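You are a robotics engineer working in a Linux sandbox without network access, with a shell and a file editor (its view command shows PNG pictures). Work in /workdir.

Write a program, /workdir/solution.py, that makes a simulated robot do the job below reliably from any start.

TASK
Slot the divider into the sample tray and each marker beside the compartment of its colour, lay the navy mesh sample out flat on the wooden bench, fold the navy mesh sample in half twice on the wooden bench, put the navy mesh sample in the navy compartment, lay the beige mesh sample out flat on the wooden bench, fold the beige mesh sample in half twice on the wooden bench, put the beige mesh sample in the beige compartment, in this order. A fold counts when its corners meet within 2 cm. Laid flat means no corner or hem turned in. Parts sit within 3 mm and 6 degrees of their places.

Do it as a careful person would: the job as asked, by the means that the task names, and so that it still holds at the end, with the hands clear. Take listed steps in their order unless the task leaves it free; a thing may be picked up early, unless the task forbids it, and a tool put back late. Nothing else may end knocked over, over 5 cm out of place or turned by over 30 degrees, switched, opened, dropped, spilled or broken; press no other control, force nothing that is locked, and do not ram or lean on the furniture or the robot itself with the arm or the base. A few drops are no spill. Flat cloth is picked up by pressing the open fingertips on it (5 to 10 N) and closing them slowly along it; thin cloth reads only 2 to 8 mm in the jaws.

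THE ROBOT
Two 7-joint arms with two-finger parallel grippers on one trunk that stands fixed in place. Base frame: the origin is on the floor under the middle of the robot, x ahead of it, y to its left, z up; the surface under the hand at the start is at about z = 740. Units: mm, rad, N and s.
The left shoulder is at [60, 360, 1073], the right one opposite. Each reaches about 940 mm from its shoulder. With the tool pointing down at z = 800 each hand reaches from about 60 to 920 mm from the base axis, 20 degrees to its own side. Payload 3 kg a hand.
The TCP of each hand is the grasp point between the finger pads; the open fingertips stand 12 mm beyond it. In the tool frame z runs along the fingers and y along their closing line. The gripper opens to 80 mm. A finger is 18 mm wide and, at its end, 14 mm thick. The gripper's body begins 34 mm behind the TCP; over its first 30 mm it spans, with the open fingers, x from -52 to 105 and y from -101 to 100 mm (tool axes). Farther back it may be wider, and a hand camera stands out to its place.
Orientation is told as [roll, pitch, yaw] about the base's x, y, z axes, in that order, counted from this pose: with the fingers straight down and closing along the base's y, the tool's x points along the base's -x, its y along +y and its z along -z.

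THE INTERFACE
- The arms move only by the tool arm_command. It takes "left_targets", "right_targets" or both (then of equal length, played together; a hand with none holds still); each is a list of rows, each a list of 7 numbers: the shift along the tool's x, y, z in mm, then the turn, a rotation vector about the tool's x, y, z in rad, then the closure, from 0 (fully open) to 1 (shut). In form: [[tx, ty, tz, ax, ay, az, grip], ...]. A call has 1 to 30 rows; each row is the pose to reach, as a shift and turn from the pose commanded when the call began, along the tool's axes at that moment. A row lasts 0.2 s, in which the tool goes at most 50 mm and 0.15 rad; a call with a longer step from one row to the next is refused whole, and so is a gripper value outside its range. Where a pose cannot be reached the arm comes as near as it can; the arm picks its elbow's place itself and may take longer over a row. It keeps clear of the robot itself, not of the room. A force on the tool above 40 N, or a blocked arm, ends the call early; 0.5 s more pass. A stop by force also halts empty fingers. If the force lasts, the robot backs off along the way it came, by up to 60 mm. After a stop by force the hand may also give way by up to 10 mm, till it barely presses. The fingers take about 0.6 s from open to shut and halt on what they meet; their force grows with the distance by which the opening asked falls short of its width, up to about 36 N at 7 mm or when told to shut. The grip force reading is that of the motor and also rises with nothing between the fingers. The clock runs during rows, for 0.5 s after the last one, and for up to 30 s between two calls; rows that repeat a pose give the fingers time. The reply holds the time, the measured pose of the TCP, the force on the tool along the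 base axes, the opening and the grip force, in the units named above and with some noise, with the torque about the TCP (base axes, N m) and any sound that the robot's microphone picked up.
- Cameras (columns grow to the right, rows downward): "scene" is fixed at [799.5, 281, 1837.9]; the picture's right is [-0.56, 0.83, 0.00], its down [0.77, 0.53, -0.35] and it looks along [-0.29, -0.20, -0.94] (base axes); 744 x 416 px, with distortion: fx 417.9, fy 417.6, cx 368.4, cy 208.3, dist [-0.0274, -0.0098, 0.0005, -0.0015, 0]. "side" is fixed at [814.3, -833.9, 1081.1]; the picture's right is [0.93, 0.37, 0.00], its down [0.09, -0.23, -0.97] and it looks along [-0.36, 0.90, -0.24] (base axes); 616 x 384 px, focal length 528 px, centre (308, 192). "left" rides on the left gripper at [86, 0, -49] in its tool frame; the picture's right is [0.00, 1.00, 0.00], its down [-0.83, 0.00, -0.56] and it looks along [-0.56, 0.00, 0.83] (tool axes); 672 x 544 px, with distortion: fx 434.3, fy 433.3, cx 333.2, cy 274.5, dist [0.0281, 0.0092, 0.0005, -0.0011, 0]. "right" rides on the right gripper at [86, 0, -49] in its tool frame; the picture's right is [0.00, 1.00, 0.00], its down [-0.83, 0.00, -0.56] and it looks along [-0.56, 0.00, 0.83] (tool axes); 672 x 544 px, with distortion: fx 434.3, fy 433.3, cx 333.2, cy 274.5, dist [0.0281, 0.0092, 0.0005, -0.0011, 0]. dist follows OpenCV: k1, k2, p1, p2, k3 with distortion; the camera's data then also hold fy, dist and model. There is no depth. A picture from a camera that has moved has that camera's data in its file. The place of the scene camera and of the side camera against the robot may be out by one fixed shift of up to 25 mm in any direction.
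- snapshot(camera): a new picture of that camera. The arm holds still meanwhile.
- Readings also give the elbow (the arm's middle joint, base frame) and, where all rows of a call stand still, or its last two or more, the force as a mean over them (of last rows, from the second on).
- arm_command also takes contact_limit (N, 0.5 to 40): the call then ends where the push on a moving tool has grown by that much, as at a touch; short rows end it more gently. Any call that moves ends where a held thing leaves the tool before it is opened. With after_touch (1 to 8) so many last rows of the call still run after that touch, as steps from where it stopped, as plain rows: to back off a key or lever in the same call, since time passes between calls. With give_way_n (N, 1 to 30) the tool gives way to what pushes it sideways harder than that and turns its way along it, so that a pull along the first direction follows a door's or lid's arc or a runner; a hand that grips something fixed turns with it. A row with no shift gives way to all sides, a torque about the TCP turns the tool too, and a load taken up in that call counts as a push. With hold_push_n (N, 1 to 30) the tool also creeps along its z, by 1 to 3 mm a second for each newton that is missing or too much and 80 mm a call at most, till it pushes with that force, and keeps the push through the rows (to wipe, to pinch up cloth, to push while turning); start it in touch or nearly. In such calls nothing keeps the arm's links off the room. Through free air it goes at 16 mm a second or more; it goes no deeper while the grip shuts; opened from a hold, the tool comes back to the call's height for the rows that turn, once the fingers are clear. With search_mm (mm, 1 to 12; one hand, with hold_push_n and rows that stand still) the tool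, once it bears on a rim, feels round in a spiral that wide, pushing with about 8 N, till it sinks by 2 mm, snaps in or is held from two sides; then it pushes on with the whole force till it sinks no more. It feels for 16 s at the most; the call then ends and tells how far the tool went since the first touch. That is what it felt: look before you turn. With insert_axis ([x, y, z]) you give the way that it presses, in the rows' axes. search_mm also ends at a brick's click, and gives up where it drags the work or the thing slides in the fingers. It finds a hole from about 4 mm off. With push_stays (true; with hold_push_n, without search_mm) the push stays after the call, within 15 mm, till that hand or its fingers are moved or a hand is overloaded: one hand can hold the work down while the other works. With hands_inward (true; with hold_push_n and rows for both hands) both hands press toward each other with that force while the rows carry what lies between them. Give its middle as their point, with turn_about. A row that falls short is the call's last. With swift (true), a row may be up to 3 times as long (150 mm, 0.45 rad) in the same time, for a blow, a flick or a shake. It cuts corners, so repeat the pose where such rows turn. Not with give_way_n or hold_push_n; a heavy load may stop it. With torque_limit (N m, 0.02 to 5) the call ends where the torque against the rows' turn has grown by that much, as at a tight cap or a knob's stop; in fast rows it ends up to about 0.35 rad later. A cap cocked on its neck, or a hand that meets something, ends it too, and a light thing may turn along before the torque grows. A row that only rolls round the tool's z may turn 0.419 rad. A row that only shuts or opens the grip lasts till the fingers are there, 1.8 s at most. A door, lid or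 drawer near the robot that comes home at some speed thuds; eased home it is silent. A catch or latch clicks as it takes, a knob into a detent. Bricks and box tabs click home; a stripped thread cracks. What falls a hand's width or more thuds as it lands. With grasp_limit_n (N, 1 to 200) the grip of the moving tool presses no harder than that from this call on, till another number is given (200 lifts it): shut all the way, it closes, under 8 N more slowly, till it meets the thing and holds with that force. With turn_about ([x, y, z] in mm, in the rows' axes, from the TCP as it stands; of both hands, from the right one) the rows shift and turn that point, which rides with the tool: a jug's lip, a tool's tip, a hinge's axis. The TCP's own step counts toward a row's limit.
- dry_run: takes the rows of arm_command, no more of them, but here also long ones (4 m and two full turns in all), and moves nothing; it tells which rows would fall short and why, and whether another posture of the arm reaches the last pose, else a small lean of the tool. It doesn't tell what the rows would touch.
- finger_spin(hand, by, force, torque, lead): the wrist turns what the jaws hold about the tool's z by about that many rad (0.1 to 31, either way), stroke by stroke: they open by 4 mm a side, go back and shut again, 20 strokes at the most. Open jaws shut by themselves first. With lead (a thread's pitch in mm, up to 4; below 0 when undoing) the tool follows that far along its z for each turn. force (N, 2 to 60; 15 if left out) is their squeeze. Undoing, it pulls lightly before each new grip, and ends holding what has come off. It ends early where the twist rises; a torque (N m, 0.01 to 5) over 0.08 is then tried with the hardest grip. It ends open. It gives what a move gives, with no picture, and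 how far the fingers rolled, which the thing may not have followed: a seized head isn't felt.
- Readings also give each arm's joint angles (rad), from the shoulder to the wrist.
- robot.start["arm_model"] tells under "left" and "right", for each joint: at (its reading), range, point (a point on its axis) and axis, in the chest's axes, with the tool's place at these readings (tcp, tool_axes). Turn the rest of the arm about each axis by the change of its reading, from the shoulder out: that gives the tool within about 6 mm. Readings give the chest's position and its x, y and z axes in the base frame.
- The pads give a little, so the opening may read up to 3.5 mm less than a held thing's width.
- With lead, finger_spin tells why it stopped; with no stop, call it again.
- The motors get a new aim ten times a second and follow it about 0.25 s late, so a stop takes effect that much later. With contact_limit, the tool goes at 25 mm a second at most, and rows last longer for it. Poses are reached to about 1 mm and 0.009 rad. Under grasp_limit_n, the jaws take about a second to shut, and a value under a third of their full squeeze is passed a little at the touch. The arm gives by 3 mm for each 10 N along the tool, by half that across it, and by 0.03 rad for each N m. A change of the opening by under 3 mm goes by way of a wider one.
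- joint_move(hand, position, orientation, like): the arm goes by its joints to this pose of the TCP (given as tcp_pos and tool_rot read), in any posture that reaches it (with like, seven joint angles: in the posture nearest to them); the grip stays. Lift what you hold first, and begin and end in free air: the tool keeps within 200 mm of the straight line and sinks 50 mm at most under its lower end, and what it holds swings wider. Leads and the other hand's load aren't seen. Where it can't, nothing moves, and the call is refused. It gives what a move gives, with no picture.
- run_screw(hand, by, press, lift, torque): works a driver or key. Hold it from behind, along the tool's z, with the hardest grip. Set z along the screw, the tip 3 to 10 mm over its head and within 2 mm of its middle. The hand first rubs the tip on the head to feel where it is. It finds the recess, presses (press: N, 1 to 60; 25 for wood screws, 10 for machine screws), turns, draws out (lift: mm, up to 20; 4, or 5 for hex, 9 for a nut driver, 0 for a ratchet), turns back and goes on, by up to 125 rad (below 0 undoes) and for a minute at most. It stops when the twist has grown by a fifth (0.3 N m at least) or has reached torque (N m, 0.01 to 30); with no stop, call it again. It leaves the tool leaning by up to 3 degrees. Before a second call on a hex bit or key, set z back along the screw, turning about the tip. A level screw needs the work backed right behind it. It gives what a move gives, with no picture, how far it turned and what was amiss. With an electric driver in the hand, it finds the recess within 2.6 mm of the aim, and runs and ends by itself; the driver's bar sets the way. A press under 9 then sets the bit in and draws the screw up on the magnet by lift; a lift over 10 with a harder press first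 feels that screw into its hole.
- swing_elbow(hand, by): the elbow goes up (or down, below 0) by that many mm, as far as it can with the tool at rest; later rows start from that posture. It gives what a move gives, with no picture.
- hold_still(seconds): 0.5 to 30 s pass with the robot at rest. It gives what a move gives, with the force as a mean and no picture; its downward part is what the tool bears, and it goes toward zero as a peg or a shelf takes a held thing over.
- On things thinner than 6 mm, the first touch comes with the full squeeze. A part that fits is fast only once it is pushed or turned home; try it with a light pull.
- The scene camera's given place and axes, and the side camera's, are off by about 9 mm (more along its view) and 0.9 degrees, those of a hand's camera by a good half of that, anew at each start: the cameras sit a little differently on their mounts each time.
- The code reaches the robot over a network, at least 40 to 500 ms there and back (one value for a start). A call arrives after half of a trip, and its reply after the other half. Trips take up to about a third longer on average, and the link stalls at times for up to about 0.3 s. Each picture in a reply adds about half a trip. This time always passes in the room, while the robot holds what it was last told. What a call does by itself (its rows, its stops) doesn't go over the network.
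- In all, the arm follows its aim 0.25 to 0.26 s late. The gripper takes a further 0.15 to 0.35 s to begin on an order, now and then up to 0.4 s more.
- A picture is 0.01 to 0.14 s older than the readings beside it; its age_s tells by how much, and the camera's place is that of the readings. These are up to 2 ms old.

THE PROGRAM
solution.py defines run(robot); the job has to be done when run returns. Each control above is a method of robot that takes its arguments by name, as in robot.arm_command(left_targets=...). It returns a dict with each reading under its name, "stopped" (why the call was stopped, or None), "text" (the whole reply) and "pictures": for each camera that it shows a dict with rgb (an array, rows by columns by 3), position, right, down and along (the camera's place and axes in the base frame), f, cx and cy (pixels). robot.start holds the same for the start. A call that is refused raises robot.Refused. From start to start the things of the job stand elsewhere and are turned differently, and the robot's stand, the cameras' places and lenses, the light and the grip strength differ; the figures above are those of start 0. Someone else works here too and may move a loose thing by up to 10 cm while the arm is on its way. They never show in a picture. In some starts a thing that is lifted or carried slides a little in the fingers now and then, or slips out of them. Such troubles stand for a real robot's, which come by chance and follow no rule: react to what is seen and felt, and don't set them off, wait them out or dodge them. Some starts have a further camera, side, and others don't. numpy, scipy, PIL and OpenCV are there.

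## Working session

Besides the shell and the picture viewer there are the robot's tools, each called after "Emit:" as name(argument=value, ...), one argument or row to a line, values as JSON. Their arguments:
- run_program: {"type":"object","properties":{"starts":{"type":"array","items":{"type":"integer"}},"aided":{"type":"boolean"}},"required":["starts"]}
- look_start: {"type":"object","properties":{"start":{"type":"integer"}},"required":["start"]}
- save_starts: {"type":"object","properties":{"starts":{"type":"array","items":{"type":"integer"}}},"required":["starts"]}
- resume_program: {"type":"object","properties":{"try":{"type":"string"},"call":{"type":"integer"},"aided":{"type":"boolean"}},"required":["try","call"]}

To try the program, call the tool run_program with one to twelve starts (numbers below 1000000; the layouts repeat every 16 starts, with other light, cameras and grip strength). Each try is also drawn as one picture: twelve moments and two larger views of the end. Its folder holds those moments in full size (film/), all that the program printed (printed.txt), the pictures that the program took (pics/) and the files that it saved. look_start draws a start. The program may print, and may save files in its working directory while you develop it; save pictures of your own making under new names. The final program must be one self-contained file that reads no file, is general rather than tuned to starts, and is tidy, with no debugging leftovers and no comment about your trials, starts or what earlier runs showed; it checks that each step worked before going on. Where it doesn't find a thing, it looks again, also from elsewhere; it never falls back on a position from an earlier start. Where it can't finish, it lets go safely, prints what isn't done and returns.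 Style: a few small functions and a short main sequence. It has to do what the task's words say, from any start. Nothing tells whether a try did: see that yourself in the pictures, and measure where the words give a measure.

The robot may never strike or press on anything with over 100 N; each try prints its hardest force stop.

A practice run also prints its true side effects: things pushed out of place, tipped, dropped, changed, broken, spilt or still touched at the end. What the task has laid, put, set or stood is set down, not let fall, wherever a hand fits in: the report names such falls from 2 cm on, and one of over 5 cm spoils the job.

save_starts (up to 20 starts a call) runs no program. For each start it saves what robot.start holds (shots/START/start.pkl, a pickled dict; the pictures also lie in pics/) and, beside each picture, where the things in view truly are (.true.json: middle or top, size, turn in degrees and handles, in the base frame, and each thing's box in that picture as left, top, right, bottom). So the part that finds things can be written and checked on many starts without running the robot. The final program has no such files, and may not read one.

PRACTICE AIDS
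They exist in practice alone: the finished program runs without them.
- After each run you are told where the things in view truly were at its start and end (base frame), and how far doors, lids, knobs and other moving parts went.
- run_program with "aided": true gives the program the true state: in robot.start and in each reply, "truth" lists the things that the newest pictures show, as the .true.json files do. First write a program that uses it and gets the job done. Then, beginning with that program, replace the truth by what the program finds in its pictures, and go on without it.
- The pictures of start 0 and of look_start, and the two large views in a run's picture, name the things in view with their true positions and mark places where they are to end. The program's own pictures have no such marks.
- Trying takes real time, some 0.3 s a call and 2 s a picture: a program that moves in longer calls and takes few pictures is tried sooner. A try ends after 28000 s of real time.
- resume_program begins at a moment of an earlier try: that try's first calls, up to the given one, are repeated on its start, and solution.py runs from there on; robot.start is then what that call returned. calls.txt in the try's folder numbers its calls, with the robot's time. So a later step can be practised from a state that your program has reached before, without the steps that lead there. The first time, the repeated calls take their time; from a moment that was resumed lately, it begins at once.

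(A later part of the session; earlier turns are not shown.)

```bash
cd /workdir; cat lib/50_cell.py lib/60_cloth.py
```

```text
# ---------------------------------------------------------------- fitting out the tray

class Cell:
    """The robot at the bench, with what it has seen of the tray and the parts."""

    def __init__(self, robot):
        self.arms = Arms(robot)
        self.tray = None
        self.parts = {}
        self.last_seen = {}

    def survey_tray(self):
        """Finds the tray and, from several sides of it, how the right camera sits on its mount."""
        arms = self.arms
        arms.park("left")
        for x, y in ((600, -330), (600, 50), (560, -700), (600, -330)):
            view = arms.look("right", vec(x, y, BENCH), 620, 0.42)
            pose = view and tray_in(view)
            if not pose:
                continue
            views = [view] + [arms.look("right", pose[0], *how) for how in ((480, 0.2, 0), (380, 0.3, 1.57), (420, 0.4, -0.9))]
            views = [view for view in views if view]
            seeds = [TRAY.fit([view], *TRAY.hunt([view], pose[0][None], pose[1][None], [10, 10, 6, .02, .02, .03]),
                              range(6), signed=True) for view in views]
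            self.tray = TRAY.fit(views, at(pose[0], BENCH), yawed(bearing(pose[1][:, 0])), [0, 1, 5],
                                 [arms.lens["right"]], True, seeds)
            log('tray', self.tray[0], np.degrees(bearing(self.tray[1][:, 0])), [round(float(TRAY.score([view], *self.tray)), 2) for view in views])
            if len(views) > 2 and min(TRAY.score([view], *self.tray) for view in views) > 0.5:
                return
            arms.lens["right"][:] = 0
        raise Trouble("the tray was not found")

    def survey_left(self):
        """Finds, from the tray, how the left camera sits on its mount."""
        arms = self.arms
        arms.park("right")
        for how in ((560, 0.6, -1.2), (620, 0.7, -1.0), (520, 0.7, -1.4)):
            view = arms.look("left", self.tray[0] + [0, 60, 0], *how)
            if view:
                seed = TRAY.hunt([view], self.tray[0][None], self.tray[1][None], [10, 10, 6, .02, .02, .03])
                TRAY.fit([view], *self.tray, [], [arms.lens["left"]], True, [TRAY.fit([view], *seed, range(6), signed=True)])
                log('left lens', arms.lens['left'] * [100, 100, 100, 1, 1, 1], TRAY.score([view], *self.tray))
                if TRAY.score([view], *self.tray) > 0.5:
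                    break
                arms.lens["left"][:] = 0
        arms.park("left")

    def check_tray(self):
        """Looks where the tray stands now, and returns the picture."""
        for how in ((450, 0.2, 0.0), (560, 0.3, 1.2), (600, 0.4, -0.6)):
            view = self.arms.look("right", self.tray[0], *how)
            pose = view and (tray_near(view, *self.tray, 8) or tray_near(view, *self.tray, 120))
            if pose:
                self.tray = pose
                return view
        raise Trouble("the tray was lost from sight")

    def find_parts(self, name, others):
        """Looks for a part, first where it was last, then all over the bench; notes the others seen with it."""
        first = self.last_seen.get(name, self.tray[0] + [130, 350, 0])
        spots = sorted(lattice((450, 750), (-650, -350, -50, 250), [BENCH]), key=lambda spot: span(spot, first))
        for k, spot in enumerate([at(first, BENCH)] * 2 + spots):
            ways = ((450, 0.45, 0.3), (380, 0.5, 1.2), (420, 0.55, -0.4)) if k != 1 else ((300, 0.3, 0), (330, 0.4, 1.7), (330, 0.6, 0.7))
            views = [view for view in (self.arms.look("right", spot, *how) for how in ways) if view]
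            for each in [name, *others]:
                pose = search_part(views, each, spot, 240) or (each == name and search_part(views, each, spot, 240, 27))
                if pose:
                    self.parts[each], self.last_seen[each] = pose, pose[0]
                    log('found', each, pose[0], pose[1][2], *truth(each, pose))
                    if each == name:
                        found = views
            if name in self.parts:
                return found
        raise Trouble(f"the {NAME[name]} was not found")

    def obstacles(self, name):
        return fixed_boxes(self.tray) + [(*pose, SIZE[other]) for other, pose in self.parts.items() if other != name]

    def free_spot(self, room):
        """A bare place on the bench beside the tray."""
        wanted = at(self.tray[0] + [-130, 330, 0], BENCH)
        spots, view = grid(wanted, 120, 10), self.arms.look("right", wanted, 520, 0.1)
        if view is None:
            raise Trouble("no place to put a part down is in view")
        spot = spots[np.argmax(np.minimum(view.room_at(spots), room) - 0.1 * np.linalg.norm(spots - wanted, axis=1))]
        log('free', spot - wanted, view.room_at(spots).max())
        return spot

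    def holds(self, hand, grasp):
        return abs(self.arms.width(hand) - grasp.width + 1) < 3

    def let_go(self, hand, gap):
        arms = self.arms
        arms.move(hand, gap=gap, rows=2)
        arms.glide({hand: [(arms.pos(hand) - arms.axes(hand)[:, 2] * 25,), (arms.pos(hand) - arms.axes(hand)[:, 2] * 25 + UP * 50,)]},
                   step=15)

    def pick(self, name, grasp, views):
        """Takes a part up with the right hand, if a last look shows it still in its place."""
        arms, pose = self.arms, self.parts.pop(name)
        pos, axes = grasp.hand(pose, closed=False)
        arms.move("right", gap=80)
        if not arms.travel("right", pos - axes[:, 2] * 65, axes) and not arms.travel("right", pos + UP * 60, axes):
            return False
        view = arms.photo("right")
        nearby = BOX[name].hunt([view], pose[0][None], pose[1][None], [1, 1, 1, .01, .01, .01], 5)
        log('last look', BOX[name].score([view], *nearby), nearby[0] - pose[0])
        if BOX[name].score([view], *nearby) < 0.35 or np.linalg.norm(nearby[0] - pose[0]) > 7:
            return False
        pos, axes = grasp.hand(refine(views + [view], name, *pose), closed=False)
        arms.move("right", pos - axes[:, 2] * 32, axes, grasp.gap(), rows=4, step=12)
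        arms.touch("right", pos, axes)
        if np.linalg.norm(pos - arms.pos("right")) < 8:
            arms.move("right", gap=0)
        if not self.holds("right", grasp):
            self.let_go("right", grasp.gap())
            return False
        pos = arms.pos("right")
        # More than a newton hanging from the hand means that the part has caught on something.
        if arms.move("right", pos + UP * 16, step=4, contact_limit=6) and arms.weight("right") < 1.2:
            arms.move("right", pos + UP * 60, step=15)
            log('weight', arms.weight("right"))
            return self.holds("right", grasp)
        log('CAUGHT', arms.now['right_contact_force'])
        arms.touch("right", pos)
        self.let_go("right", grasp.gap())
        return False

    def bring(self, hand, name, grasp, goal, height):
        """Carries the held part to that height over a goal; tells whether it is there and still held."""
        arms = self.arms
        pos, axes = grasp.hand(goal)
        above = at(pos, max(pos[2] + 60, arms.pos(hand)[2]))
        done = arms.carry(hand, above, axes) and arms.move(hand, pos + UP * height, axes, step=15)
        self.last_seen[name] = arms.pos(hand) - arms.axes(hand) @ grasp.frame.T @ grasp.point
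        return done and self.holds(hand, grasp)

    def put_down(self, hand, name, grasp, goal):
        if self.bring(hand, name, grasp, goal, 20):
            self.arms.touch(hand, grasp.hand(goal)[0] - UP * 12, limit=2.5)
        self.let_go(hand, grasp.gap() + 8)

    def insert(self, name, grasp, goal):
        """Feels the held part into its slot; if it will not go, the part is stood on the bench."""
        arms = self.arms
        for offset in ((0, 0), (3, 1), (-3, -1)):
            if not self.bring("right", name, grasp, goal, 75):
                return False
            pose = tray_near(arms.photo("right"), *self.tray, 8)
            self.tray = pose or self.tray
            if not pose:
                self.check_tray()
            centre, axes = seat(self.tray, name)
            goal = centre + axes[:, :2] @ offset, axes @ yawed(np.pi * (axes[:, 0] @ goal[1][:, 0] < 0))
            if not self.bring("right", name, grasp, goal, 40):
                return False
            pos, axes = grasp.hand(goal)
            arms.settle("right", pos + UP * (TRAY_HEIGHT - SLOT[name][2] + 6), axes)
            arms.touch("right", pos, limit=2.5)
            for search in ({}, {"search_mm": 4}, {"search_mm": 4}):
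                if arms.pos("right")[2] > pos[2] + 4 and self.holds("right", grasp):
                    arms.move("right", rows=10, hold_push_n=8, insert_axis=(-axes[2]).tolist(), **search)
                    log('left to go', name, search, arms.pos('right') - pos)
            if arms.pos("right")[2] < pos[2] + 7 or arms.touch("right", pos + UP * 40, limit=12):
                self.let_go("right", grasp.width + 12)
                return True
        spot = self.free_spot(130)
        self.put_down("right", name, grasp, (spot + UP * SIZE[name][2] / 2, goal[1]))
        return False

    def press_home(self, name):
        """Presses on top of the slotted part with shut fingers; tells whether it is down on the tray's floor."""
        arms, (centre, axes) = self.arms, seat(self.tray, name)
        heights = []
        for shift in (85, -85) if name == "divider" else (0,):
            pos = centre + axes[:, 0] * shift + UP * (SIZE[name][2] / 2 + TIP)
            turn = tool(wrap(bearing(axes[:, 1]), np.pi))
            arms.move("right", gap=2)
            if not arms.carry("right", pos + UP * 45, turn):
                return False
            arms.move("right", pos + UP * 26, step=10)
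            arms.touch("right", pos - UP * 5, limit=10)
            height = arms.pos("right")[2] - pos[2]
            log('pressed', name, height, arms.pos('right')[2], self.tray[0][2])
            arms.move("right", pos + UP * 45, step=15)
            heights.append(height)
        return max(np.abs(heights)) < 2

    def hand_over(self, grasp, goal, spot):
        """The left hand takes the divider, which the right holds by its edges, and stands it on the bench."""
        arms = self.arms
        if not self.bring("right", "divider", grasp, goal, 0):
            return
        approach, outward = vec(0, -1, -1) / np.sqrt(2) @ goal[1], -np.sign(grasp.point[0]) * np.eye(3)[0]
        second = Grasp(outward * 70 - approach * 9, np.c_[outward, np.cross(approach, outward), approach], 0, SIZE["divider"][1])
        pos, axes = second.hand(goal)
        arms.move("left", gap=45)
        if arms.travel("left", pos - axes[:, 2] * 90, axes):
            arms.move("left", pos - axes[:, 2] * 35, axes, step=15)
            arms.touch("left", pos, axes)
            arms.move("left", gap=0, rows=8)
        if self.holds("left", second):
            self.let_go("right", 60)
            arms.park("right")
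            turn = spin([np.pi / 4, 0, 0]) @ goal[1]
            self.put_down("left", "divider", second, (spot + UP * SIZE["divider"][2] / 2, turn))
        else:
            self.let_go("left", 45)
            arms.park("left")
            self.put_down("right", "divider", grasp, (spot + UP * SIZE["divider"][1] / 2, spin([-np.pi / 4, 0, 0]) @ goal[1]))
        arms.park("left")

    def rearrange(self, name, views):
        """Moves a part to a bare place, and stands it up if that can be done."""
        pose, size = self.parts[name], SIZE[name]
        spot, flat = self.free_spot(size[0] / 2 + 60), levelled(pose[1])
        turns = yawed(np.radians([0, 45, -45, 90, -90, 135, -135, 180]))
        choices = [[(spot + UP * (abs(turn[2]) @ size / 2), turn) for turn in turns @ spin([tilt, 0, 0])] for tilt in (0, 0.16, -0.16)]
        choices.append([(spot + UP * (abs(flat[2]) @ size / 2), turn) for turn in turns @ flat])
        passing = name == "divider" and abs(flat[2, 1]) > 0.5
        if passing:
            lying = yawed(-bearing(flat[:, 0])) @ flat
            choices = [[(vec(520, 0, BENCH + 150), spin([np.pi / 4, 0, 0]) @ turn @ lying) for turn in yawed(vec(0, np.pi))]]
        for goals in choices:
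            plan = plan_transfer(self.arms, grasps(name, pose[1]), pose, goals, self.obstacles(name))
            if plan:
                log('rearrange', name, plan[0].point, plan[0].frame[:, 2], plan[0].skew, plan[1][1][2])
                if self.pick(name, plan[0], views):
                    return self.hand_over(*plan, spot) if passing else self.put_down("right", name, *plan)
                return None
        raise Trouble(f"the {NAME[name]} is out of the hand's reach")

    def slot(self, name, waiting):
        """Puts a part into its slot; waiting names the parts that still stand about."""
        for _ in range(9):
            self.parts.pop(name, None)
            views = self.find_parts(name, waiting)
            pose, (centre, axes) = self.parts[name], seat(self.tray, name)
            plan, upright = None, abs(pose[1][2, 2]) > 0.8
            if upright and span(pose[0], centre) < 6 and pose[0][2] < centre[2] + 10:
                if self.press_home(name):
                    break
                continue
            if upright:
                pose = self.parts[name] = pose[0], pose[1] * [1, np.sign(pose[1][2, 2]), np.sign(pose[1][2, 2])]
                thin = [grasp for grasp in grasps(name, pose[1]) if grasp.width == SIZE[name][1]]
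                plan = plan_transfer(self.arms, thin, pose, [(centre, axes), (centre, axes @ yawed(np.pi))], self.obstacles(name))
            in_the_way = [other for other in waiting if other in self.parts and upright
                          and clearance(self.parts[other][0][None], [(*pose, SIZE[name])]) < 90]
            if plan:
                log('plan', name, plan[0].point, plan[0].frame[:, 2], plan[0].skew)
                if self.pick(name, plan[0], views) and self.insert(name, *plan) and self.press_home(name):
                    break
            else:
                self.rearrange(min(in_the_way, key=lambda other: self.parts[other][0][1], default=name), views)
        else:
            raise Trouble(f"the {NAME[name]} would not go into its slot")
        self.parts[name] = seat(self.tray, name)
# ---------------------------------------------------------------- seeing the samples

LONG, SHORT = 378.0, 291.0      # a sample's hems
PITCH = 5.6                     # from thread to thread of its weave


def grown(mask, by):
    """A mask widened by so many pixels, or narrowed if that is below 0."""
    disc = cv2.getStructuringElement(cv2.MORPH_ELLIPSE, (2 * abs(by) + 1,) * 2)
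    return (cv2.dilate if by > 0 else cv2.erode)(mask.astype(np.uint8), disc) > 0


def largest(mask):
    labels, _ = ndimage.label(mask)
    return mask & (labels == np.bincount(labels[mask], minlength=1).argmax())


def unit(direction):
    return heading(bearing(direction))


class Corner(NamedTuple):
    point: np.ndarray
    legs: np.ndarray        # along its two edges; the second is a quarter turn to the left of the first
    clear: float            # how far from the corner the cloth is smooth and its edges straight
    run: int                # its place along the outline, which runs anticlockwise
    smooth: np.ndarray      # for each leg, whether a pinch along it would find smooth cloth


class Sample:
    """A mesh sample as one picture shows it, redrawn from straight above at a pixel for each millimetre."""

    def __init__(self, views, colour, centre, reach=330, z=BENCH + 3):
        self.views, view = views, views[0]
        self.origin, steps = vec(centre[0] - reach, centre[1] - reach, z), np.arange(2 * reach)
        pixels = view.pixels(self.origin + lattice(steps, steps, [0])).reshape(2 * reach, -1, 2).astype(np.float32)
        self.seen = view.shows(pixels)
        rgb = blur(view.rgb, 0.4 * view.inner[0, 0] / np.linalg.norm(view.place - at(centre, z)))
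        rgb = np.clip(cv2.remap(rgb, pixels, None, cv2.INTER_CUBIC, borderMode=cv2.BORDER_REPLICATE), 0, 255)
        self.tone = np.log((rgb + 12) / (280 - rgb))
        self.weave, self.twist, bare = self.find_weave()
        blueness = blur(np.log((rgb[..., 2] + 12) / (rgb[..., 0] + 12)), 2)
        blue = blueness - np.median(blueness[bare] if bare.any() else blueness) > 0.4
        self.mask = self.find_mask(grown(blue, -2) if colour == "navy" else ~grown(blue, 6), bare | (blue != (colour == "navy")))
        self.area = self.mask.sum()
        if self.area:
            ring = max(cv2.findContours(self.mask.astype(np.uint8), cv2.RETR_EXTERNAL, cv2.CHAIN_APPROX_NONE)[0], key=len)[:, 0]
            run = np.r_[0, np.cumsum(np.linalg.norm(np.diff(ring, axis=0), axis=1))]
            self.outline = self.origin + np.stack([np.interp(np.arange(run[-1]), run, k) for k in (ring[:, 1], ring[:, 0], 0 * run)], 1)
            self.middle = self.origin + [*ndimage.center_of_mass(self.mask), 0]
            self.whole = self.value(ndimage.binary_erosion(self.seen, iterations=12), self.outline).min() > 0.5
        self.corners = self.find_corners() if self.area > 2000 else []

    def value(self, image, points):
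        return sample(image.astype(np.float32), (points - self.origin)[..., 1::-1])

    def box(self):
        """The least rectangle round the outline: its middle, its axes and its sides, the longer first."""
        middle, sides, degrees = cv2.minAreaRect(self.outline[:, :2].astype(np.float32))
        angle = wrap(np.radians(degrees) + (sides[0] < sides[1]) * np.pi / 2, np.pi, np.pi / 2)
        return at(middle, BENCH), heading(angle), heading(angle - np.pi / 2), max(sides), min(sides)

    def is_flat(self):
        """Whether it shows four corners, its hems at full length between them, its full area and no hump."""
        corners = np.array([corner.point for corner in self.corners])
        if len(corners) != 4:
            return False
        hems = np.sort(np.linalg.norm(corners - np.roll(corners, 1, 0), axis=1))
        usual, highest = np.percentile(self.height[grown(self.mask, -4)], [50, 99.9])
        return np.abs(hems - [SHORT, SHORT, LONG, LONG]).max() < 16 and self.area > 0.97 * LONG * SHORT and highest < usual + 9

    def lifted(self, points, inward=0):
        """The true places of points of the drawing, going by the heights there or a step inward."""
        eye, z = self.views[0].camera()[0], self.value(self.height, points + inward)[..., None]
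        return eye + (points - eye) * (z - eye[2]) / (self.origin[2] - eye[2])

    def top_corner(self, point, legs, below=np.inf):
        """The top layer's corner near a point: the innermost square step in the heights, down to less than below."""
        insets = np.arange(-25, 50)
        points, score = at(point, self.origin[2]) + lattice(insets, insets) @ legs, 3
        for leg, inward in (legs, legs[::-1]):
            lines = points[:, None, None] + np.arange(5, 36, 5)[:, None] * (leg + np.linspace(-0.24, 0.24, 7)[:, None, None] * inward)
            outer, inner, deep = (self.value(self.height, lines + inward * step) for step in (-3, 3, 9))
            steps = np.clip(inner - outer - np.maximum(deep - inner, 0), -1, 3) * (outer < below)
            score = np.minimum(score, steps.mean(2).max(1))
        labels, count = ndimage.label(score.reshape(len(insets), -1) > 1.7)
        corners = [points[labels.ravel() == label + 1] for label in range(count)]
        corners = [near[near @ legs.sum(0) > (near @ legs.sum(0)).max() - 6].mean(0) for near in corners if len(near) > 4]
        corner = max(corners, key=lambda corner: corner @ legs.sum(0), default=None)
        return None if corner is None else self.lifted(corner, 6 * legs.sum(0))

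    def long_hems(self):
        """Pairs of corners with a long hem between them; seen from that hem, the left one comes first."""
        return [(a, b) for a, b in zip(self.corners, self.corners[1:] + self.corners[:1])
                if -55 < (b.run - a.run) % len(self.outline) - LONG < 45 and a.smooth[0] and b.smooth[1]]

    def smooth(self, points, directions, reach):
        """Which of these lines, given by their middles, run over one layer of smooth cloth."""
        lines = points[:, None] + directions[:, None] * np.linspace(-reach, reach, 13)[:, None]
        twist = np.hypot(*(self.value(part(4 * self.twist), lines).mean(1) for part in (np.cos, np.sin)))
        return (self.value(self.weave * self.mask, lines).min(1) > 2) & (twist > 0.8)

    def sweep_heights(self, levels):
        """How badly the pictures agree at each pixel, were the cloth at each of these heights."""
        eye, costs = self.views[0].camera()[0], []
        for z in levels:
            scale = (z - eye[2]) / (self.origin[2] - eye[2])
            plane = np.c_[[0, scale, 0], [scale, 0, 0], eye + (self.origin - eye) * scale]
            first, *others = (cv2.warpPerspective(view.detail, view.camera()[1] @ (plane - np.outer(view.camera()[0], UP)), self.mask.shape,
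                                                  flags=cv2.WARP_INVERSE_MAP | cv2.INTER_CUBIC) for view in self.views)
            costs.append(blur(sum((other - first) ** 2 for other in others), 2))
        return np.array(costs)

    @cached_property
    def height(self):
        """The z of the cloth at each pixel."""
        levels = np.arange(BENCH - 8, BENCH + 76, 2)
        costs = self.sweep_heights(levels)
        best = costs.argmin(0).clip(1, len(levels) - 2)
        below, here, above = (np.take_along_axis(costs, best[None] + k, 0)[0] for k in (-1, 0, 1))
        height = levels[best] + np.clip((below - above) / (below - 2 * here + above + 1e-6), -2, 2)
        return np.where(self.mask, cv2.medianBlur(height.astype(np.float32), 5), BENCH)

    def find_weave(self):
        """How clearly threads cross at each pixel, their direction up to a quarter turn, and where all is smooth."""
        grey = self.tone.mean(2)
        grey -= blur(grey, 2.5)
        x, y = np.indices(grey.shape, np.float32) * np.float32(2 * np.pi / PITCH)
        angles, waves = np.arange(12, dtype=np.float32) * np.float32(np.pi / 12), []
        for angle in angles:
            phase = x * np.cos(angle) + y * np.sin(angle)
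            waves.append(np.hypot(blur(grey * np.cos(phase), 4), blur(grey * np.sin(phase), 4)))
        waves = np.array(waves)
        crossed, floor = np.minimum(waves[:6], waves[6:]), np.sort(waves, 0)[3]
        noise = np.percentile(floor[self.seen], 30)
        twist = np.angle(np.tensordot(np.exp(4j * angles[:6]), crossed ** 2, 1)) / 4
        return blur(crossed.max(0), 2) / (blur(floor, 3) + 1.3 * noise) * self.seen, twist, self.seen & (waves.max(0) < 5 * noise)

    def find_mask(self, coloured, other):
        """The largest woven patch of the right colour, out to the sharpest edge round it."""
        woven = grown(grown(coloured & (self.weave > 3), -4), 4)
        patch = largest(ndimage.binary_fill_holes(grown(woven, 14)))
        inside = grown(patch, -14) & coloured
        outside = ~grown(patch, 10) | (other & ~grown(inside, 4)) | ~self.seen
        smooth = blur(self.tone, 1.6)
        slope = np.hypot(*(np.linalg.norm(np.gradient(smooth, axis=k), axis=2) for k in (0, 1)))
        cost = (np.sqrt(slope / slope.max()) * 60000).astype(np.uint16)
        return largest(flood(cost, grown(inside, -4), outside))

    def find_corners(self):
        """The square corners of the outline whose edges run with the weave."""
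        ring, corners = self.outline, []
        ahead, behind = np.roll(ring, -25, 0) - ring, np.roll(ring, 25, 0) - ring
        bend = np.linalg.norm(ahead + behind, axis=1) * self.value(self.mask, ring + (ahead + behind) / 4)
        for i in np.flatnonzero((bend > 22) & (bend == ndimage.maximum_filter1d(bend, 50, mode="wrap"))):
            sides = [ring[(i + way * np.arange(6, 120)) % len(ring)] for way in (1, -1)]
            legs = np.array([unit(side[25:40].mean(0) - side[:15].mean(0)) for side in sides])
            normals = np.cross(UP, legs)[:, :2]
            if abs(legs[0] @ legs[1]) > 0.3:
                continue
            point = at(np.linalg.solve(normals, [normal @ side[:30, :2].mean(0) for normal, side in zip(normals, sides)]), ring[0, 2])
            legs = np.array([heading(bearing(legs.sum(0)) + turn) for turn in (-np.pi / 4, np.pi / 4)])
            twist = self.twist[tuple((point + legs.sum(0) * 20 - self.origin)[:2].astype(int).clip(0, len(self.twist) - 1))]
            straight = [np.argmax(np.r_[abs(np.cross(leg, side - point)[:, 2]) > 3 + np.arange(114) / 8, True]) + 6
                        for leg, side in zip(legs, sides)]
            steps = lattice(*[np.arange(14, 120, 4)] * 2)
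            rough = self.value(self.weave, point + steps @ legs) < 2
            clear = min(*straight, steps[rough].sum(1).min(initial=120))
            if abs(wrap(twist - bearing(legs[0]), np.pi / 2)) < 0.2 and clear > 40:
                smooth = self.smooth(point + [[40, 22], [22, 40]] @ legs, legs, 24)
                corners.append(Corner(self.lifted(point, 10 * legs.sum(0)) if self.views[1:] else point, legs, clear, i, smooth))
        return corners


def flood(cost, inside, outside):
    """Where the flood from inside arrives first, when both floods rise through the costs."""
    for level in np.percentile(cost[~inside & ~outside], np.linspace(4, 100, 25)) if inside.any() else ():
        low = (cost <= level)
        for _ in range(6):
            inside = inside | (grown(inside, 1) & low & ~outside)
            outside = outside | (grown(outside, 1) & low & ~inside)
    return inside
```

```bash
cd /workdir; cat lib/70_fold.py
```

```text
# ---------------------------------------------------------------- pinching cloth

P = dict(press=4, inward=18, sweep2=True, end2=12, bias2=8, yaw2=0, stow='corner', depth3=48, gap3=64, lean3=0.45, nudge=4)
SHUT = 1.2


class Pinch(NamedTuple):
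    point: np.ndarray       # where the open fingers come down
    yaw: float
    gap: float
    slide: np.ndarray       # the hand moves by this while it shuts, so that the inner finger stays put
    corner: np.ndarray = None


def corner_pinch(corner, leg, yaw):
    """A pinch that closes along one leg of a corner, with the hand turned near to a yaw."""
    hem, side = corner.legs[leg], corner.legs[1 - leg]
    return Pinch(corner.point + 40 * hem + 15 * side, wrap(bearing(hem) - np.pi / 2, np.pi, yaw), 50, 19 * hem, corner.point)


def all_pinches(sample, missed):
    """Pinches at the corners and at smooth places near the outline, each with its worth; none near a missed one."""
    pinches = [(100 + corner.clear, corner_pinch(corner, leg, 0)) for corner in sample.corners for leg in np.flatnonzero(corner.smooth)]
    spots = grid(sample.middle, 280, 14)
    depth = sample.value(ndimage.distance_transform_edt(sample.mask), spots)
    spots = spots[(depth > 22) & (depth < 60)]
    for yaw in np.arange(-3, 3) * np.pi / 6:
        smooth = spots[sample.smooth(spots, np.tile(heading(yaw + np.pi / 2), (len(spots), 1)), 38)]
        pinches += [(np.clip(4 * (BENCH + 20 - spot[2]), 0, 60), Pinch(spot, yaw, 56, np.zeros(3)))
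                    for spot in (sample.lifted(smooth) if len(smooth) else ())]
    return [(worth, pinch) for worth, pinch in pinches if all(span(pinch.point, spot) > 35 for spot in missed)]


def bulk(yaw, direction):
    """How far a hand stands out from its TCP in a direction."""
    x, y, _ = direction @ tool(yaw)
    return max(101 * abs(y) + 52 * abs(x), 105 * x + 45 * abs(y))


def scoop(tip, inward, lean, gap):
    """The pose and gap of a hand that closes along inward and leans back, given its inner finger's tip."""
    axes = spin(np.cross(inward, UP) * lean) @ tool(wrap(bearing(inward) - np.pi / 2, np.pi))
    return tip - axes[:, 2] * TIP - axes[:, 1] * np.sign(axes[:, 1] @ inward) * gap / 2, axes, gap


class Folder:
    """Lays out, folds and stows the samples, on the bare part of the bench to the left of the tray."""

    def __init__(self, cell):
        self.cell, self.arms = cell, cell.arms
        self.random = np.random.default_rng(0)
        rim = cell.tray[0] + lattice([-205, 205], [-155, 155], [0]) @ cell.tray[1].T
        self.side = rim[:, 1].max() + 245
        self.front = self.find_front(rim[:, 0].min())
        self.middle = vec(self.front + 207, self.side, BENCH)
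        self.arms.parking["left"][:2] = self.front + 120, self.side + 440
        self.last_seen = {"navy": self.middle + [-30, 280, 0], "beige": self.middle + [260, 320, 0]}
        # An arm cannot fold tighter than 345 mm from its shoulder; nearer than that, the hands lean outward.
        aside = np.clip(self.arms.shoulder("left")[1] - abs(self.side) - 150, 0, 345)
        short = np.sqrt(345 ** 2 - aside ** 2) + self.arms.shoulder("left")[0] - self.front - 72
        self.lean = np.clip(short / 207, 0, 0.35)
        self.grips = {}
        log('zone', self.front, self.side, self.lean)

    def find_front(self, beyond):
        """The x of the bench's front edge: the first long line on the robot's side of a given x."""
        line, xs = Shape([(vec(0, -300, 0), vec(0, 300, 0), UP, UP)], 8), np.arange(beyond - 15, beyond - 300, -1.0)
        for back in (0, 100, -60):
            view = self.arms.look("right", vec(beyond - back, self.side - 150, BENCH), 500, 0.05)
            if view:
                scores = line.score([view], *combine(lattice(xs, [self.side - 150], [BENCH]), yawed(np.arange(-3, 4) / 100)))
                scores = scores.reshape(len(xs), -1).max(1)
                if scores.max() > 0.55:
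                    first = np.argmax(scores > 0.55)
                    return xs[first + scores[first:first + 6].argmax()]
        raise Trouble("the bench's edge was not found")

    def scan(self, colour, spot, distance, reach, yaw=0.0):
        """What pictures from above a spot show of a sample, or None."""
        hand = "left" if spot[1] > self.side - 60 else "right"
        self.arms.park(OTHER[hand])
        views = self.arms.scan(hand, spot, distance, 0.12, -SIDE[hand] * yaw)
        sample = views and Sample(views, colour, spot, reach, spot[2])
        if sample and sample.area > 2000:
            show(sample, colour)
            return sample
        return None

    def see(self, colour, distance=490, height=3):
        """The whole sample from above; looks where it was last, then all over the bench."""
        spots = sorted(lattice((self.front + 150, self.front + 420), self.side + np.arange(-700, 400, 330), [BENCH]),
                       key=lambda spot: span(spot, self.last_seen[colour]))
        for spot in [self.last_seen[colour]] + spots:
            for far, yaw in ((distance, 0), (500, 0), (500, 1.3), (600, 0)):
                sample = self.scan(colour, at(spot, BENCH + height), far, 330, yaw)
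                if not sample:
                    break
                spot = self.last_seen[colour] = sample.middle
                if sample.whole:
                    return sample
        raise Trouble(f"the {colour} sample was not found")

    def grip(self, yaw):
        return tool(yaw, self.lean * np.cos(yaw))

    def can_pinch(self, pinches):
        return all(pinch.point[0] - abs(np.sin(pinch.yaw)) * pinch.gap / 2 > self.front + 12
                   and self.arms.reaches(hand, at(pinch.point, z), self.grip(pinch.yaw))
                   for hand, pinch in pinches.items() for z in (BENCH + TIP, BENCH + 130))

    def holding(self):
        return [hand for hand in HANDS if self.arms.gap[hand] < SHUT + 0.1 and SHUT + 1 < self.arms.width(hand) < 22]

    def still_there(self, hand, pinch, colour):
        """Whether a look from just above shows the cloth where it is to be pinched."""
        near = Sample([self.arms.photo(hand)], colour, pinch.point, 130, pinch.point[2])
        if pinch.corner is None:
            return near.value(near.mask, grid(pinch.point, 20, 10)).mean() > 0.3
        log('still', hand, near.area and np.linalg.norm(near.outline - pinch.corner, axis=1).min())
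        return near.area and np.linalg.norm(near.outline - pinch.corner, axis=1).min() < 15

    def pinch(self, pinches, colour):
        """Presses the open fingertips on the cloth and closes them along it; tells whether every hand holds it."""
        arms, between = self.arms, np.mean([pinch.point for pinch in pinches.values()], 0)
        for hand in HANDS:
            if hand not in pinches or any(span(arms.pos(hand), pinches[other].point) < 300 for other in pinches if other != hand):
                arms.park(hand)
        axes = {hand: self.grip(pinch.yaw) for hand, pinch in pinches.items()}
        for hand, pinch in pinches.items():
            if not any(arms.travel(hand, at(pinch.point + (pinch.point - between) * spread + [30, 0, 0], BENCH + 220), axes[hand])
                       for spread in (0.35, 0)):
                return False

        def over(height):
            return {hand: at(pinch.point, BENCH + height) - axes[hand][:, 2] * TIP for hand, pinch in pinches.items()}

        arms.glide({hand: [(pos, axes[hand], 80)] for hand, pos in over(120).items()})
        if not all(self.still_there(hand, pinch, colour) for hand, pinch in pinches.items()):
            return False
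        arms.glide({hand: [(pos, axes[hand], pinches[hand].gap)] for hand, pos in over(33).items()}, step=20)
        arms.glide({hand: [(pos, axes[hand])] for hand, pos in over(5 + 9 * self.lean).items()}, step=5, contact_limit=4)
        arms.glide({hand: [(None,)] for hand in pinches}, rows=4, hold_push_n=6)
        arms.glide({hand: [(arms.pos(hand) + pinch.slide, None, SHUT)] for hand, pinch in pinches.items()}, rows=14, hold_push_n=6)
        log('pinched', [arms.width(hand) for hand in pinches], [arms.pos(hand).round().tolist() for hand in pinches])
        if set(self.holding()) == set(pinches):
            return True
        self.release(pinches)
        return False

    def release(self, hands, gap=50):
        """Opens the fingers and lifts the hands off."""
        arms = self.arms
        arms.glide({hand: [(None, None, gap)] for hand in hands})
        arms.glide({hand: [(arms.pos(hand) + UP * 30,), (arms.pos(hand) + UP * 170, None, 80)] for hand in hands}, step=25)

    def set_down(self):
        """Lays the sample on the bench from wherever the hands hold it, and lets go."""
        arms = self.arms
        for goal in (self.middle + [150, 0, 0], self.middle, None, None):
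            hands = self.holding()
            for hand in HANDS:
                if hand not in hands and arms.gap[hand] < 40:
                    arms.move(hand, gap=80)
                    arms.park(hand)
            if not hands:
                return
            between = np.mean([arms.pos(hand) for hand in hands], 0)
            shift = at(between if goal is None else goal, BENCH + 32) - between
            if arms.glide({hand: [(arms.pos(hand) + shift * [0.8, 0.8, 0.5],), (arms.pos(hand) + shift,)] for hand in hands}, step=25) \
                    and all(arms.pos(hand)[2] < BENCH + 45 for hand in hands):
                break
        self.release(hands)

    # ------------------------------------------------------------ both hands together

    def width(self):
        return span(self.arms.pos("left"), self.arms.pos("right"))

    def sweep(self, way, width, aside=0, step=32, **options):
        """Takes both hands, side by side, through places given from the middle of the bare place, outward and up."""
        self.arms.glide({hand: [(self.middle + [x, aside + SIDE[hand] * width / 2, z], self.grips[hand]) for x, z in way] for hand in HANDS},
                        step=step, **options)
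        return len(self.holding()) == 2 and all(abs(self.arms.pos(hand)[2] - BENCH - way[-1][1]) < 12 for hand in HANDS)

    def hang(self, pinches, place, aside=0):
        """Lifts the cloth in both hands and draws it taut; returns how far apart they are then, or 0 if one lost it."""
        arms, width = self.arms, self.width()
        start, angle = (arms.pos("left") + arms.pos("right")) / 2, bearing(arms.pos("left") - arms.pos("right"))
        shift, turn, ways = self.middle + [place[0], aside, place[1]] - start, wrap(np.pi / 2 - angle), {}
        for hand, pinch in pinches.items():
            yaw = 0 if abs(pinch.yaw + turn) < 0.5 else pinch.yaw + turn
            ways[hand] = [(start + shift * [u, u, rise] + heading(angle + turn * u) * SIDE[hand] * width / 2,
                           spin([0, self.lean * u, 0]) @ tool(pinch.yaw + (yaw - pinch.yaw) * u, self.lean * np.cos(pinch.yaw) * (1 - u)))
                          for u, rise in ((0, 0.1), (0.3, 0.45), (0.65, 0.8), (1, 1))]
            self.grips[hand] = ways[hand][-1][1]
        held = arms.glide(ways, step=32) and len(self.holding()) == 2 and self.sweep([place], 470, aside, step=4, contact_limit=2.5)
        log('taut', held, width, self.width())
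        return self.width() - 6 if held else 0

    def land(self, middle, along, forward, width):
        """Sets a long hem down: inward, so that the corners trail outward, then by the pinch in reverse."""
        arms, axes = self.arms, self.grip(bearing(along) - np.pi / 2)

        def pose(hand, half, height, short=0):
            return at(middle + along * SIDE[hand] * half - forward * short, BENCH + height) - axes[:, 2] * TIP, axes

        half = width / 2 - P['inward']
        arms.glide({hand: [pose(hand, width / 2 + 2, 40, 14), pose(hand, half, 16, 2), pose(hand, half, 11)] for hand in HANDS}, step=10)
        arms.glide({hand: [(None,)] for hand in HANDS}, rows=4, hold_push_n=P['press'])
        arms.glide({hand: [(at(pose(hand, LONG / 2 - 38, 0)[0], arms.pos(hand)[2]), None, 50)] for hand in HANDS}, rows=12, hold_push_n=P['press'])
        self.release(HANDS)

    # ------------------------------------------------------------ laying flat

    def hem_pinches(self, sample, ways, missed=()):
        """Pinches for the ends of a long hem, and the first of these ways (1 is outward) that it can be laid by it."""
        for way in ways:
            for a, b in sample.long_hems():
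                (left, left_leg), (right, right_leg) = [(a, 0), (b, 1)][::-way]
                yaw = wrap(bearing(left.point - right.point) - np.pi / 2)
                pinches = {"left": corner_pinch(left, left_leg, yaw), "right": corner_pinch(right, right_leg, yaw)}
                fresh = all(sum(span(pinch.point, spot) < 20 for spot in missed) < 2 for pinch in pinches.values())
                if abs(yaw) < 1.6 and fresh and self.can_pinch(pinches):
                    return pinches, way
        return None, 0

    def wide_pinches(self, sample, missed, whim):
        """Pinches far apart for both hands, at corners as far as there are any, or None."""
        choices = all_pinches(sample, missed)
        if not choices:
            return None
        points = np.array([pinch.point for _, pinch in choices])
        worths = [worth for worth, _ in choices] + whim * np.sin(points @ heading(self.random.uniform(0, 7)) / 40 + self.random.uniform(0, 7))
        scores = (np.linalg.norm(points - points[:, None], axis=2) + worths + worths[:, None]) * (points[:, None, 1] > points[:, 1])
        far = {hand: [] for hand in HANDS}
        for index in np.argsort(-scores, None)[:6000]:
            pair = dict(zip(HANDS, (choices[k][1] for k in divmod(index, len(choices)))))
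            across = unit(pair["left"].point - pair["right"].point)
            pair = {hand: pinch._replace(yaw=wrap(pinch.yaw, np.pi, bearing(across) - np.pi / 2 - 0.6 * SIDE[hand]))
                    for hand, pinch in pair.items()}
            room = span(*(pinch.point + pinch.slide for pinch in pair.values()))
            if (room > 12 + sum(bulk(pinch.yaw, -SIDE[hand] * across) for hand, pinch in pair.items())
                    and all(span(pinch.point, spot) > 12 for hand, pinch in pair.items() for spot in far[hand])):
                failing = [hand for hand in HANDS if not self.can_pinch({hand: pair[hand]})]
                if not failing:
                    return pair
                far[failing[0]].append(pair[failing[0]].point)
        return None

    def drag(self, sample, colour, missed):
        """Draws the sample by one hand onto the bare place; one that is there or folded is first lifted till it hangs."""
        arms, way = self.arms, self.middle - sample.middle
        low = span(way) > 330 and sample.area > 42000
        way = unit(way) if span(way) > 150 else heading(self.random.choice([-1, 1]) * np.pi / 2)
        goal = at(self.middle + way * [100, 170, 0], BENCH + 28)
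        for _, pinch in sorted(all_pinches(sample, missed), key=lambda choice: -choice[1].point @ way * low - choice[0])[:60]:
            for hand in sorted(HANDS, key=lambda hand: span(arms.shoulder(hand), pinch.point)):
                if self.can_pinch({hand: pinch}) and arms.reaches(hand, goal, self.grip(pinch.yaw)):
                    log('drag', hand, low, pinch.point, goal)
                    if not self.pinch({hand: pinch}, colour):
                        return [pinch.point]
                    start = arms.pos(hand)
                    middle = [start + UP * 20, at((start + goal) / 2, BENCH + 70)] if low else \
                        [start + UP * 300, at(self.middle - way * [60, 190, 0], BENCH + 420)]
                    if arms.glide({hand: [(pos,) for pos in (*middle, goal)]}, step=30) and arms.pos(hand)[2] < BENCH + 45:
                        self.release([hand])
                    self.set_down()
                    self.last_seen[colour] = self.middle
                    return []
        raise Trouble(f"the {colour} sample is out of reach")

    def lay_flat(self, colour):
        """Spreads the sample out; returns the pinches for the hem by which it can be folded."""
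        way, missed, spreads = 1, [], 0
        for _ in range(14):
            sample = self.see(colour)
            near, _ = self.hem_pinches(sample, [-1], missed)
            if near and sample.is_flat() and span(sample.middle, self.middle) < 120:
                return near
            hem, way = self.hem_pinches(sample, [-way, way] if way else [-1, 1], missed)
            pinches = hem or (span(sample.middle, self.middle) < 330 and spreads % 4 < 3 and self.wide_pinches(sample, missed, 25 * (spreads % 4)))
            log('lay', 'hem' if hem else 'wide' if pinches else 'drag', way)
            if not pinches:
                missed, spreads = missed + self.drag(sample, colour, missed), 0
            elif self.pinch(pinches, colour):
                width = self.hang(pinches, (-175 * way, 350) if hem else (-140, 390))
                if hem and abs(width - (LONG - 115)) < 22:
                    if self.sweep([(way * x, z) for x, z in ((-175, 320), (-145, 280), (10, 130), (110, 60))], width):
                        self.land(self.middle + [135 * way, 0, 0], vec(0, 1, 0), vec(way, 0, 0), width)
                elif width and self.sweep([(-170, 380), (-175, 320), (-100, 240), (40, 110), (155, 32)], width - 4):
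                    self.release(HANDS)
                self.set_down()
                self.last_seen[colour], missed, spreads = self.middle, [], spreads + (not hem)
            else:
                missed += [pinches[hand].point for hand in (HANDS if hem else [self.random.choice(HANDS)])]
        raise Trouble(f"the {colour} sample would not lie flat")

    # ------------------------------------------------------------ folding

    def corner_below(self, hand, colour):
        """The corner of the lower half that lies before a hand, or None."""
        spot = at(self.arms.pos(hand) + [-55, 50 * SIDE[hand], 0], BENCH + 3)
        near = Sample([self.arms.photo(hand)], colour, spot, 130)
        corners = [corner for corner in near.corners if span(corner.point, spot) < 55 and corner.legs.sum(0) @ [1, -SIDE[hand], 0] > 1.9]
        log('below', hand, [(corner.point - spot)[:2].round().tolist() for corner in corners])
        return min(corners, key=lambda corner: corner.point[0]).point if corners else None

    def fold_first(self, colour, hem):
        """Hangs the flat sample by its near hem, lays the lower half out and brings the hem back over it.

        Returns the lower half's corners, the left one first, or None.
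        """
        if not self.pinch(hem, colour):
            return None
        width = self.hang(hem, (-130, 310), 50)
        self.last_seen[colour] = self.middle + [50, 50, 0]
        if width and self.sweep([(-100, 305), (-50, 260), (75, 155), (60, 125), (25, 85)], width, 50, step=28):
            below = [self.corner_below(hand, colour) for hand in HANDS]
            if all(corner is not None for corner in below) and abs(span(*below) - LONG) < 15:
                along = unit(below[0] - below[1])
                across = np.cross(along, UP)
                self.land(np.mean(below, 0) + across * 15, along, -across, width)
                log('fold1', width, span(*below), *below)
                return below
            if self.sweep([(175, 320), (145, 280), (-10, 130), (-110, 60)], width):
                self.land(self.middle - [135, 0, 0], vec(0, 1, 0), vec(-1, 0, 0), width)
        self.set_down()
        return None

    def offset(self, colour, lower, legs, layers):
        """Looks at a corner of a fold: returns the top layer's corner, the way to the lowest one's, and the highest hump."""
        near = self.scan(colour, at(lower + legs.sum(0) * 20, BENCH + 3.6 * layers), 230, 110)
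        if not near:
            return None
        level = np.percentile(near.height[grown(near.mask, -25)], 20) if grown(near.mask, -25).any() else 0
        top = near.top_corner(lower, legs, level - 1.5 if layers == 2 else np.inf)
        if top is None:
            log('offset none')
            return None
        rim = (near.lifted(near.outline, 5 * legs.sum(0)) - top) @ legs.T
        beyond = -vec(*(np.median(rim[(abs(rim[:, 1 - k] - 20) < 10) & (rim[:, k] < 25), k]) for k in (0, 1)))
        expected = (top - lower) @ legs.T
        inset = np.where(beyond > 3.5, beyond, np.minimum(beyond, expected))
        hump = near.value(near.height, top + lattice(*[np.arange(4, 50, 4)] * 2) @ legs).max() - level
        log('offset', layers, 's%02d' % NSHOW[0], 'beyond', beyond.round(), 'exp', expected.round(), 'hump', round(hump), 'z', round(top[2] - BENCH), round(level - BENCH))
        return (top, -inset @ legs, hump) if np.isfinite(inset).all() else None

    def nudge(self, point, shift):
        """Slides the top layer at a point along under a fingertip."""
        arms, hand = self.arms, "left" if point[1] > self.side - 60 else "right"
        axes = self.grip(0)
        pos = at(point, BENCH) - axes[:, 2] * TIP
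        if arms.travel(hand, pos + UP * 130, axes):
            arms.move(hand, pos + UP * 36, axes, 2, step=20)
            arms.touch(hand, pos + UP * 5, axes, limit=2)
            arms.move(hand, rows=3, hold_push_n=P['nudge'])
            arms.shift(hand, shift, step=3, hold_push_n=P['nudge'])
            arms.shift(hand, UP * 25, step=8)
            arms.move(hand, arms.pos(hand) + UP * 110, gap=80)
        log('nudged', shift[:2].round())

    def square_up(self, colour, lower, legs, layers):
        """Nudges the top corner of a fold onto the lowest; returns where that lies and how far apart they stay."""
        for tries_left in (2, 1, 0):
            found = self.offset(colour, lower, legs, layers)
            if layers == 4: oblique(self, colour, lower)
            if not found:
                return lower, np.inf
            top, shift, hump = found
            lower = top + shift
            if span(shift) < 7 or span(shift) > 40 or not tries_left:
                return lower, span(shift) + 100 * (hump > 12)
            self.nudge(top + 17 * legs.sum(0), shift)

    def gather(self, hand, tip, inward, gap, leans):
        """One finger holds folded cloth down while the other sweeps its edge in; returns the tip's place, or None."""
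        arms = self.arms
        arms.park(OTHER[hand])
        if not arms.travel(hand, *scoop(tip + UP * 140, inward, leans[0], gap)[:2]):
            return None
        arms.move(hand, *scoop(tip + UP * 35, inward, leans[0], gap), step=20)
        arms.touch(hand, *scoop(tip - UP * 3, inward, leans[0], gap)[:2], limit=3)
        arms.move(hand, rows=4, hold_push_n=5)
        tip = tip + UP * (arms.pos(hand) - scoop(tip, inward, leans[0], gap)[0])[2]
        arms.glide({hand: [scoop(tip, inward, lean, opening) for lean, opening in np.linspace((leans[0], gap), (leans[1], 16), 4)[1:]]},
                   rows=5, hold_push_n=5)
        arms.move(hand, gap=SHUT)
        arms.photo(hand)
        log('gathered', arms.width(hand), tip[2] - BENCH)
        if self.holding():
            return tip
        self.release([hand])
        return None

    def fold_second(self, colour, left, right):
        """Lays the left half of the strip, whose open corners are given, over its right half."""
        arms, along = self.arms, unit(right - left)
        across = np.cross(UP, along)
        if P['sweep2']:
            start = self.gather("left", at(left + across * 68 + along * 42, BENCH + 8), along, 58, (0.1, 0.3))
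            end = right + across * (68 + P['bias2']) - along * (42 + P['end2'])
        else:
            start = self.pinch({"left": Pinch(at(left + across * 72 + along * 44, BENCH + 7), bearing(across), 64, along * 28)}, colour) or None
            start = start and arms.pos("left") - UP * TIP
            end = right + across * (72 + P['bias2']) - along * (58 + P['end2'])
        if start is None:
            return False
        way = ((.03, 35), (.12, 85), (.28, 125), (.48, 135), (.66, 100), (.82, 55), (.92, 36), (1, 30))
        arms.glide({"left": [scoop(at(start + (end - start) * u, start[2] + z), yawed(P['yaw2'] * u) @ along, 0.3 * P['sweep2'] * max(0, 1 - 4 * u), 6)[:2]
                              for u, z in way]}, step=25)
        log('fold2', arms.width("left"))
        if arms.pos("left")[2] > BENCH + 70:
            self.set_down()
            return False
        self.release(["left"], 72)
        self.last_seen[colour] = right + across * 75 - along * 95
        return True

    def stow(self, colour, corner, legs):
        """Gathers the folded sample's open corner in the jaws and lays it into its compartment."""
        arms = self.arms
        self.cell.check_tray()
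        centre, frame = self.cell.tray
        size, home = vec(150, 188), frame.T[:2] * np.sign(frame[0, 0])
        edge, inward = (vec(0, 0), size / span(size)) if P['stow'] == 'corner' else (vec(P['stow'], 0), vec(0, 1))
        hold = edge + inward * P['depth3']
        tip = self.gather("right", at(corner + hold @ legs, BENCH + 15), inward @ legs, P['gap3'], (0.2, P['lean3']))
        if tip is None:
            return None
        corner = at(centre + frame @ COMPARTMENT[colour], BENCH + 6) - size / 2 @ home
        hang, end = (size - hold) @ inward, corner + (hold - 4 * inward) @ home
        way = [scoop(tip + inward @ legs * s + UP * z, inward @ legs, lean, 11) for s, z, lean in ((5, 30, P['lean3']), (40, 110, 0), (60, hang + 70, 0))]
        way += [scoop(end + inward @ home * (hang - 5) + UP * (hang + z), inward @ home, 0, 11) for z in (70, 15)]
        arms.glide({"right": [pose[:2] for pose in way]}, step=28)
        arms.glide({"right": [scoop(end + inward @ home * s * hang + UP * (26 + z * hang), inward @ home, 0, 11)[:2]
                              for s, z in ((.7, .65), (.35, .32), (.08, .08), (0, 0))]}, step=18)
        log('stow', arms.width('right'))
        arms.photo("right")
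        self.release(["right"], 40)
        self.last_seen[colour] = corner + size / 2 @ home
        return corner, home
```

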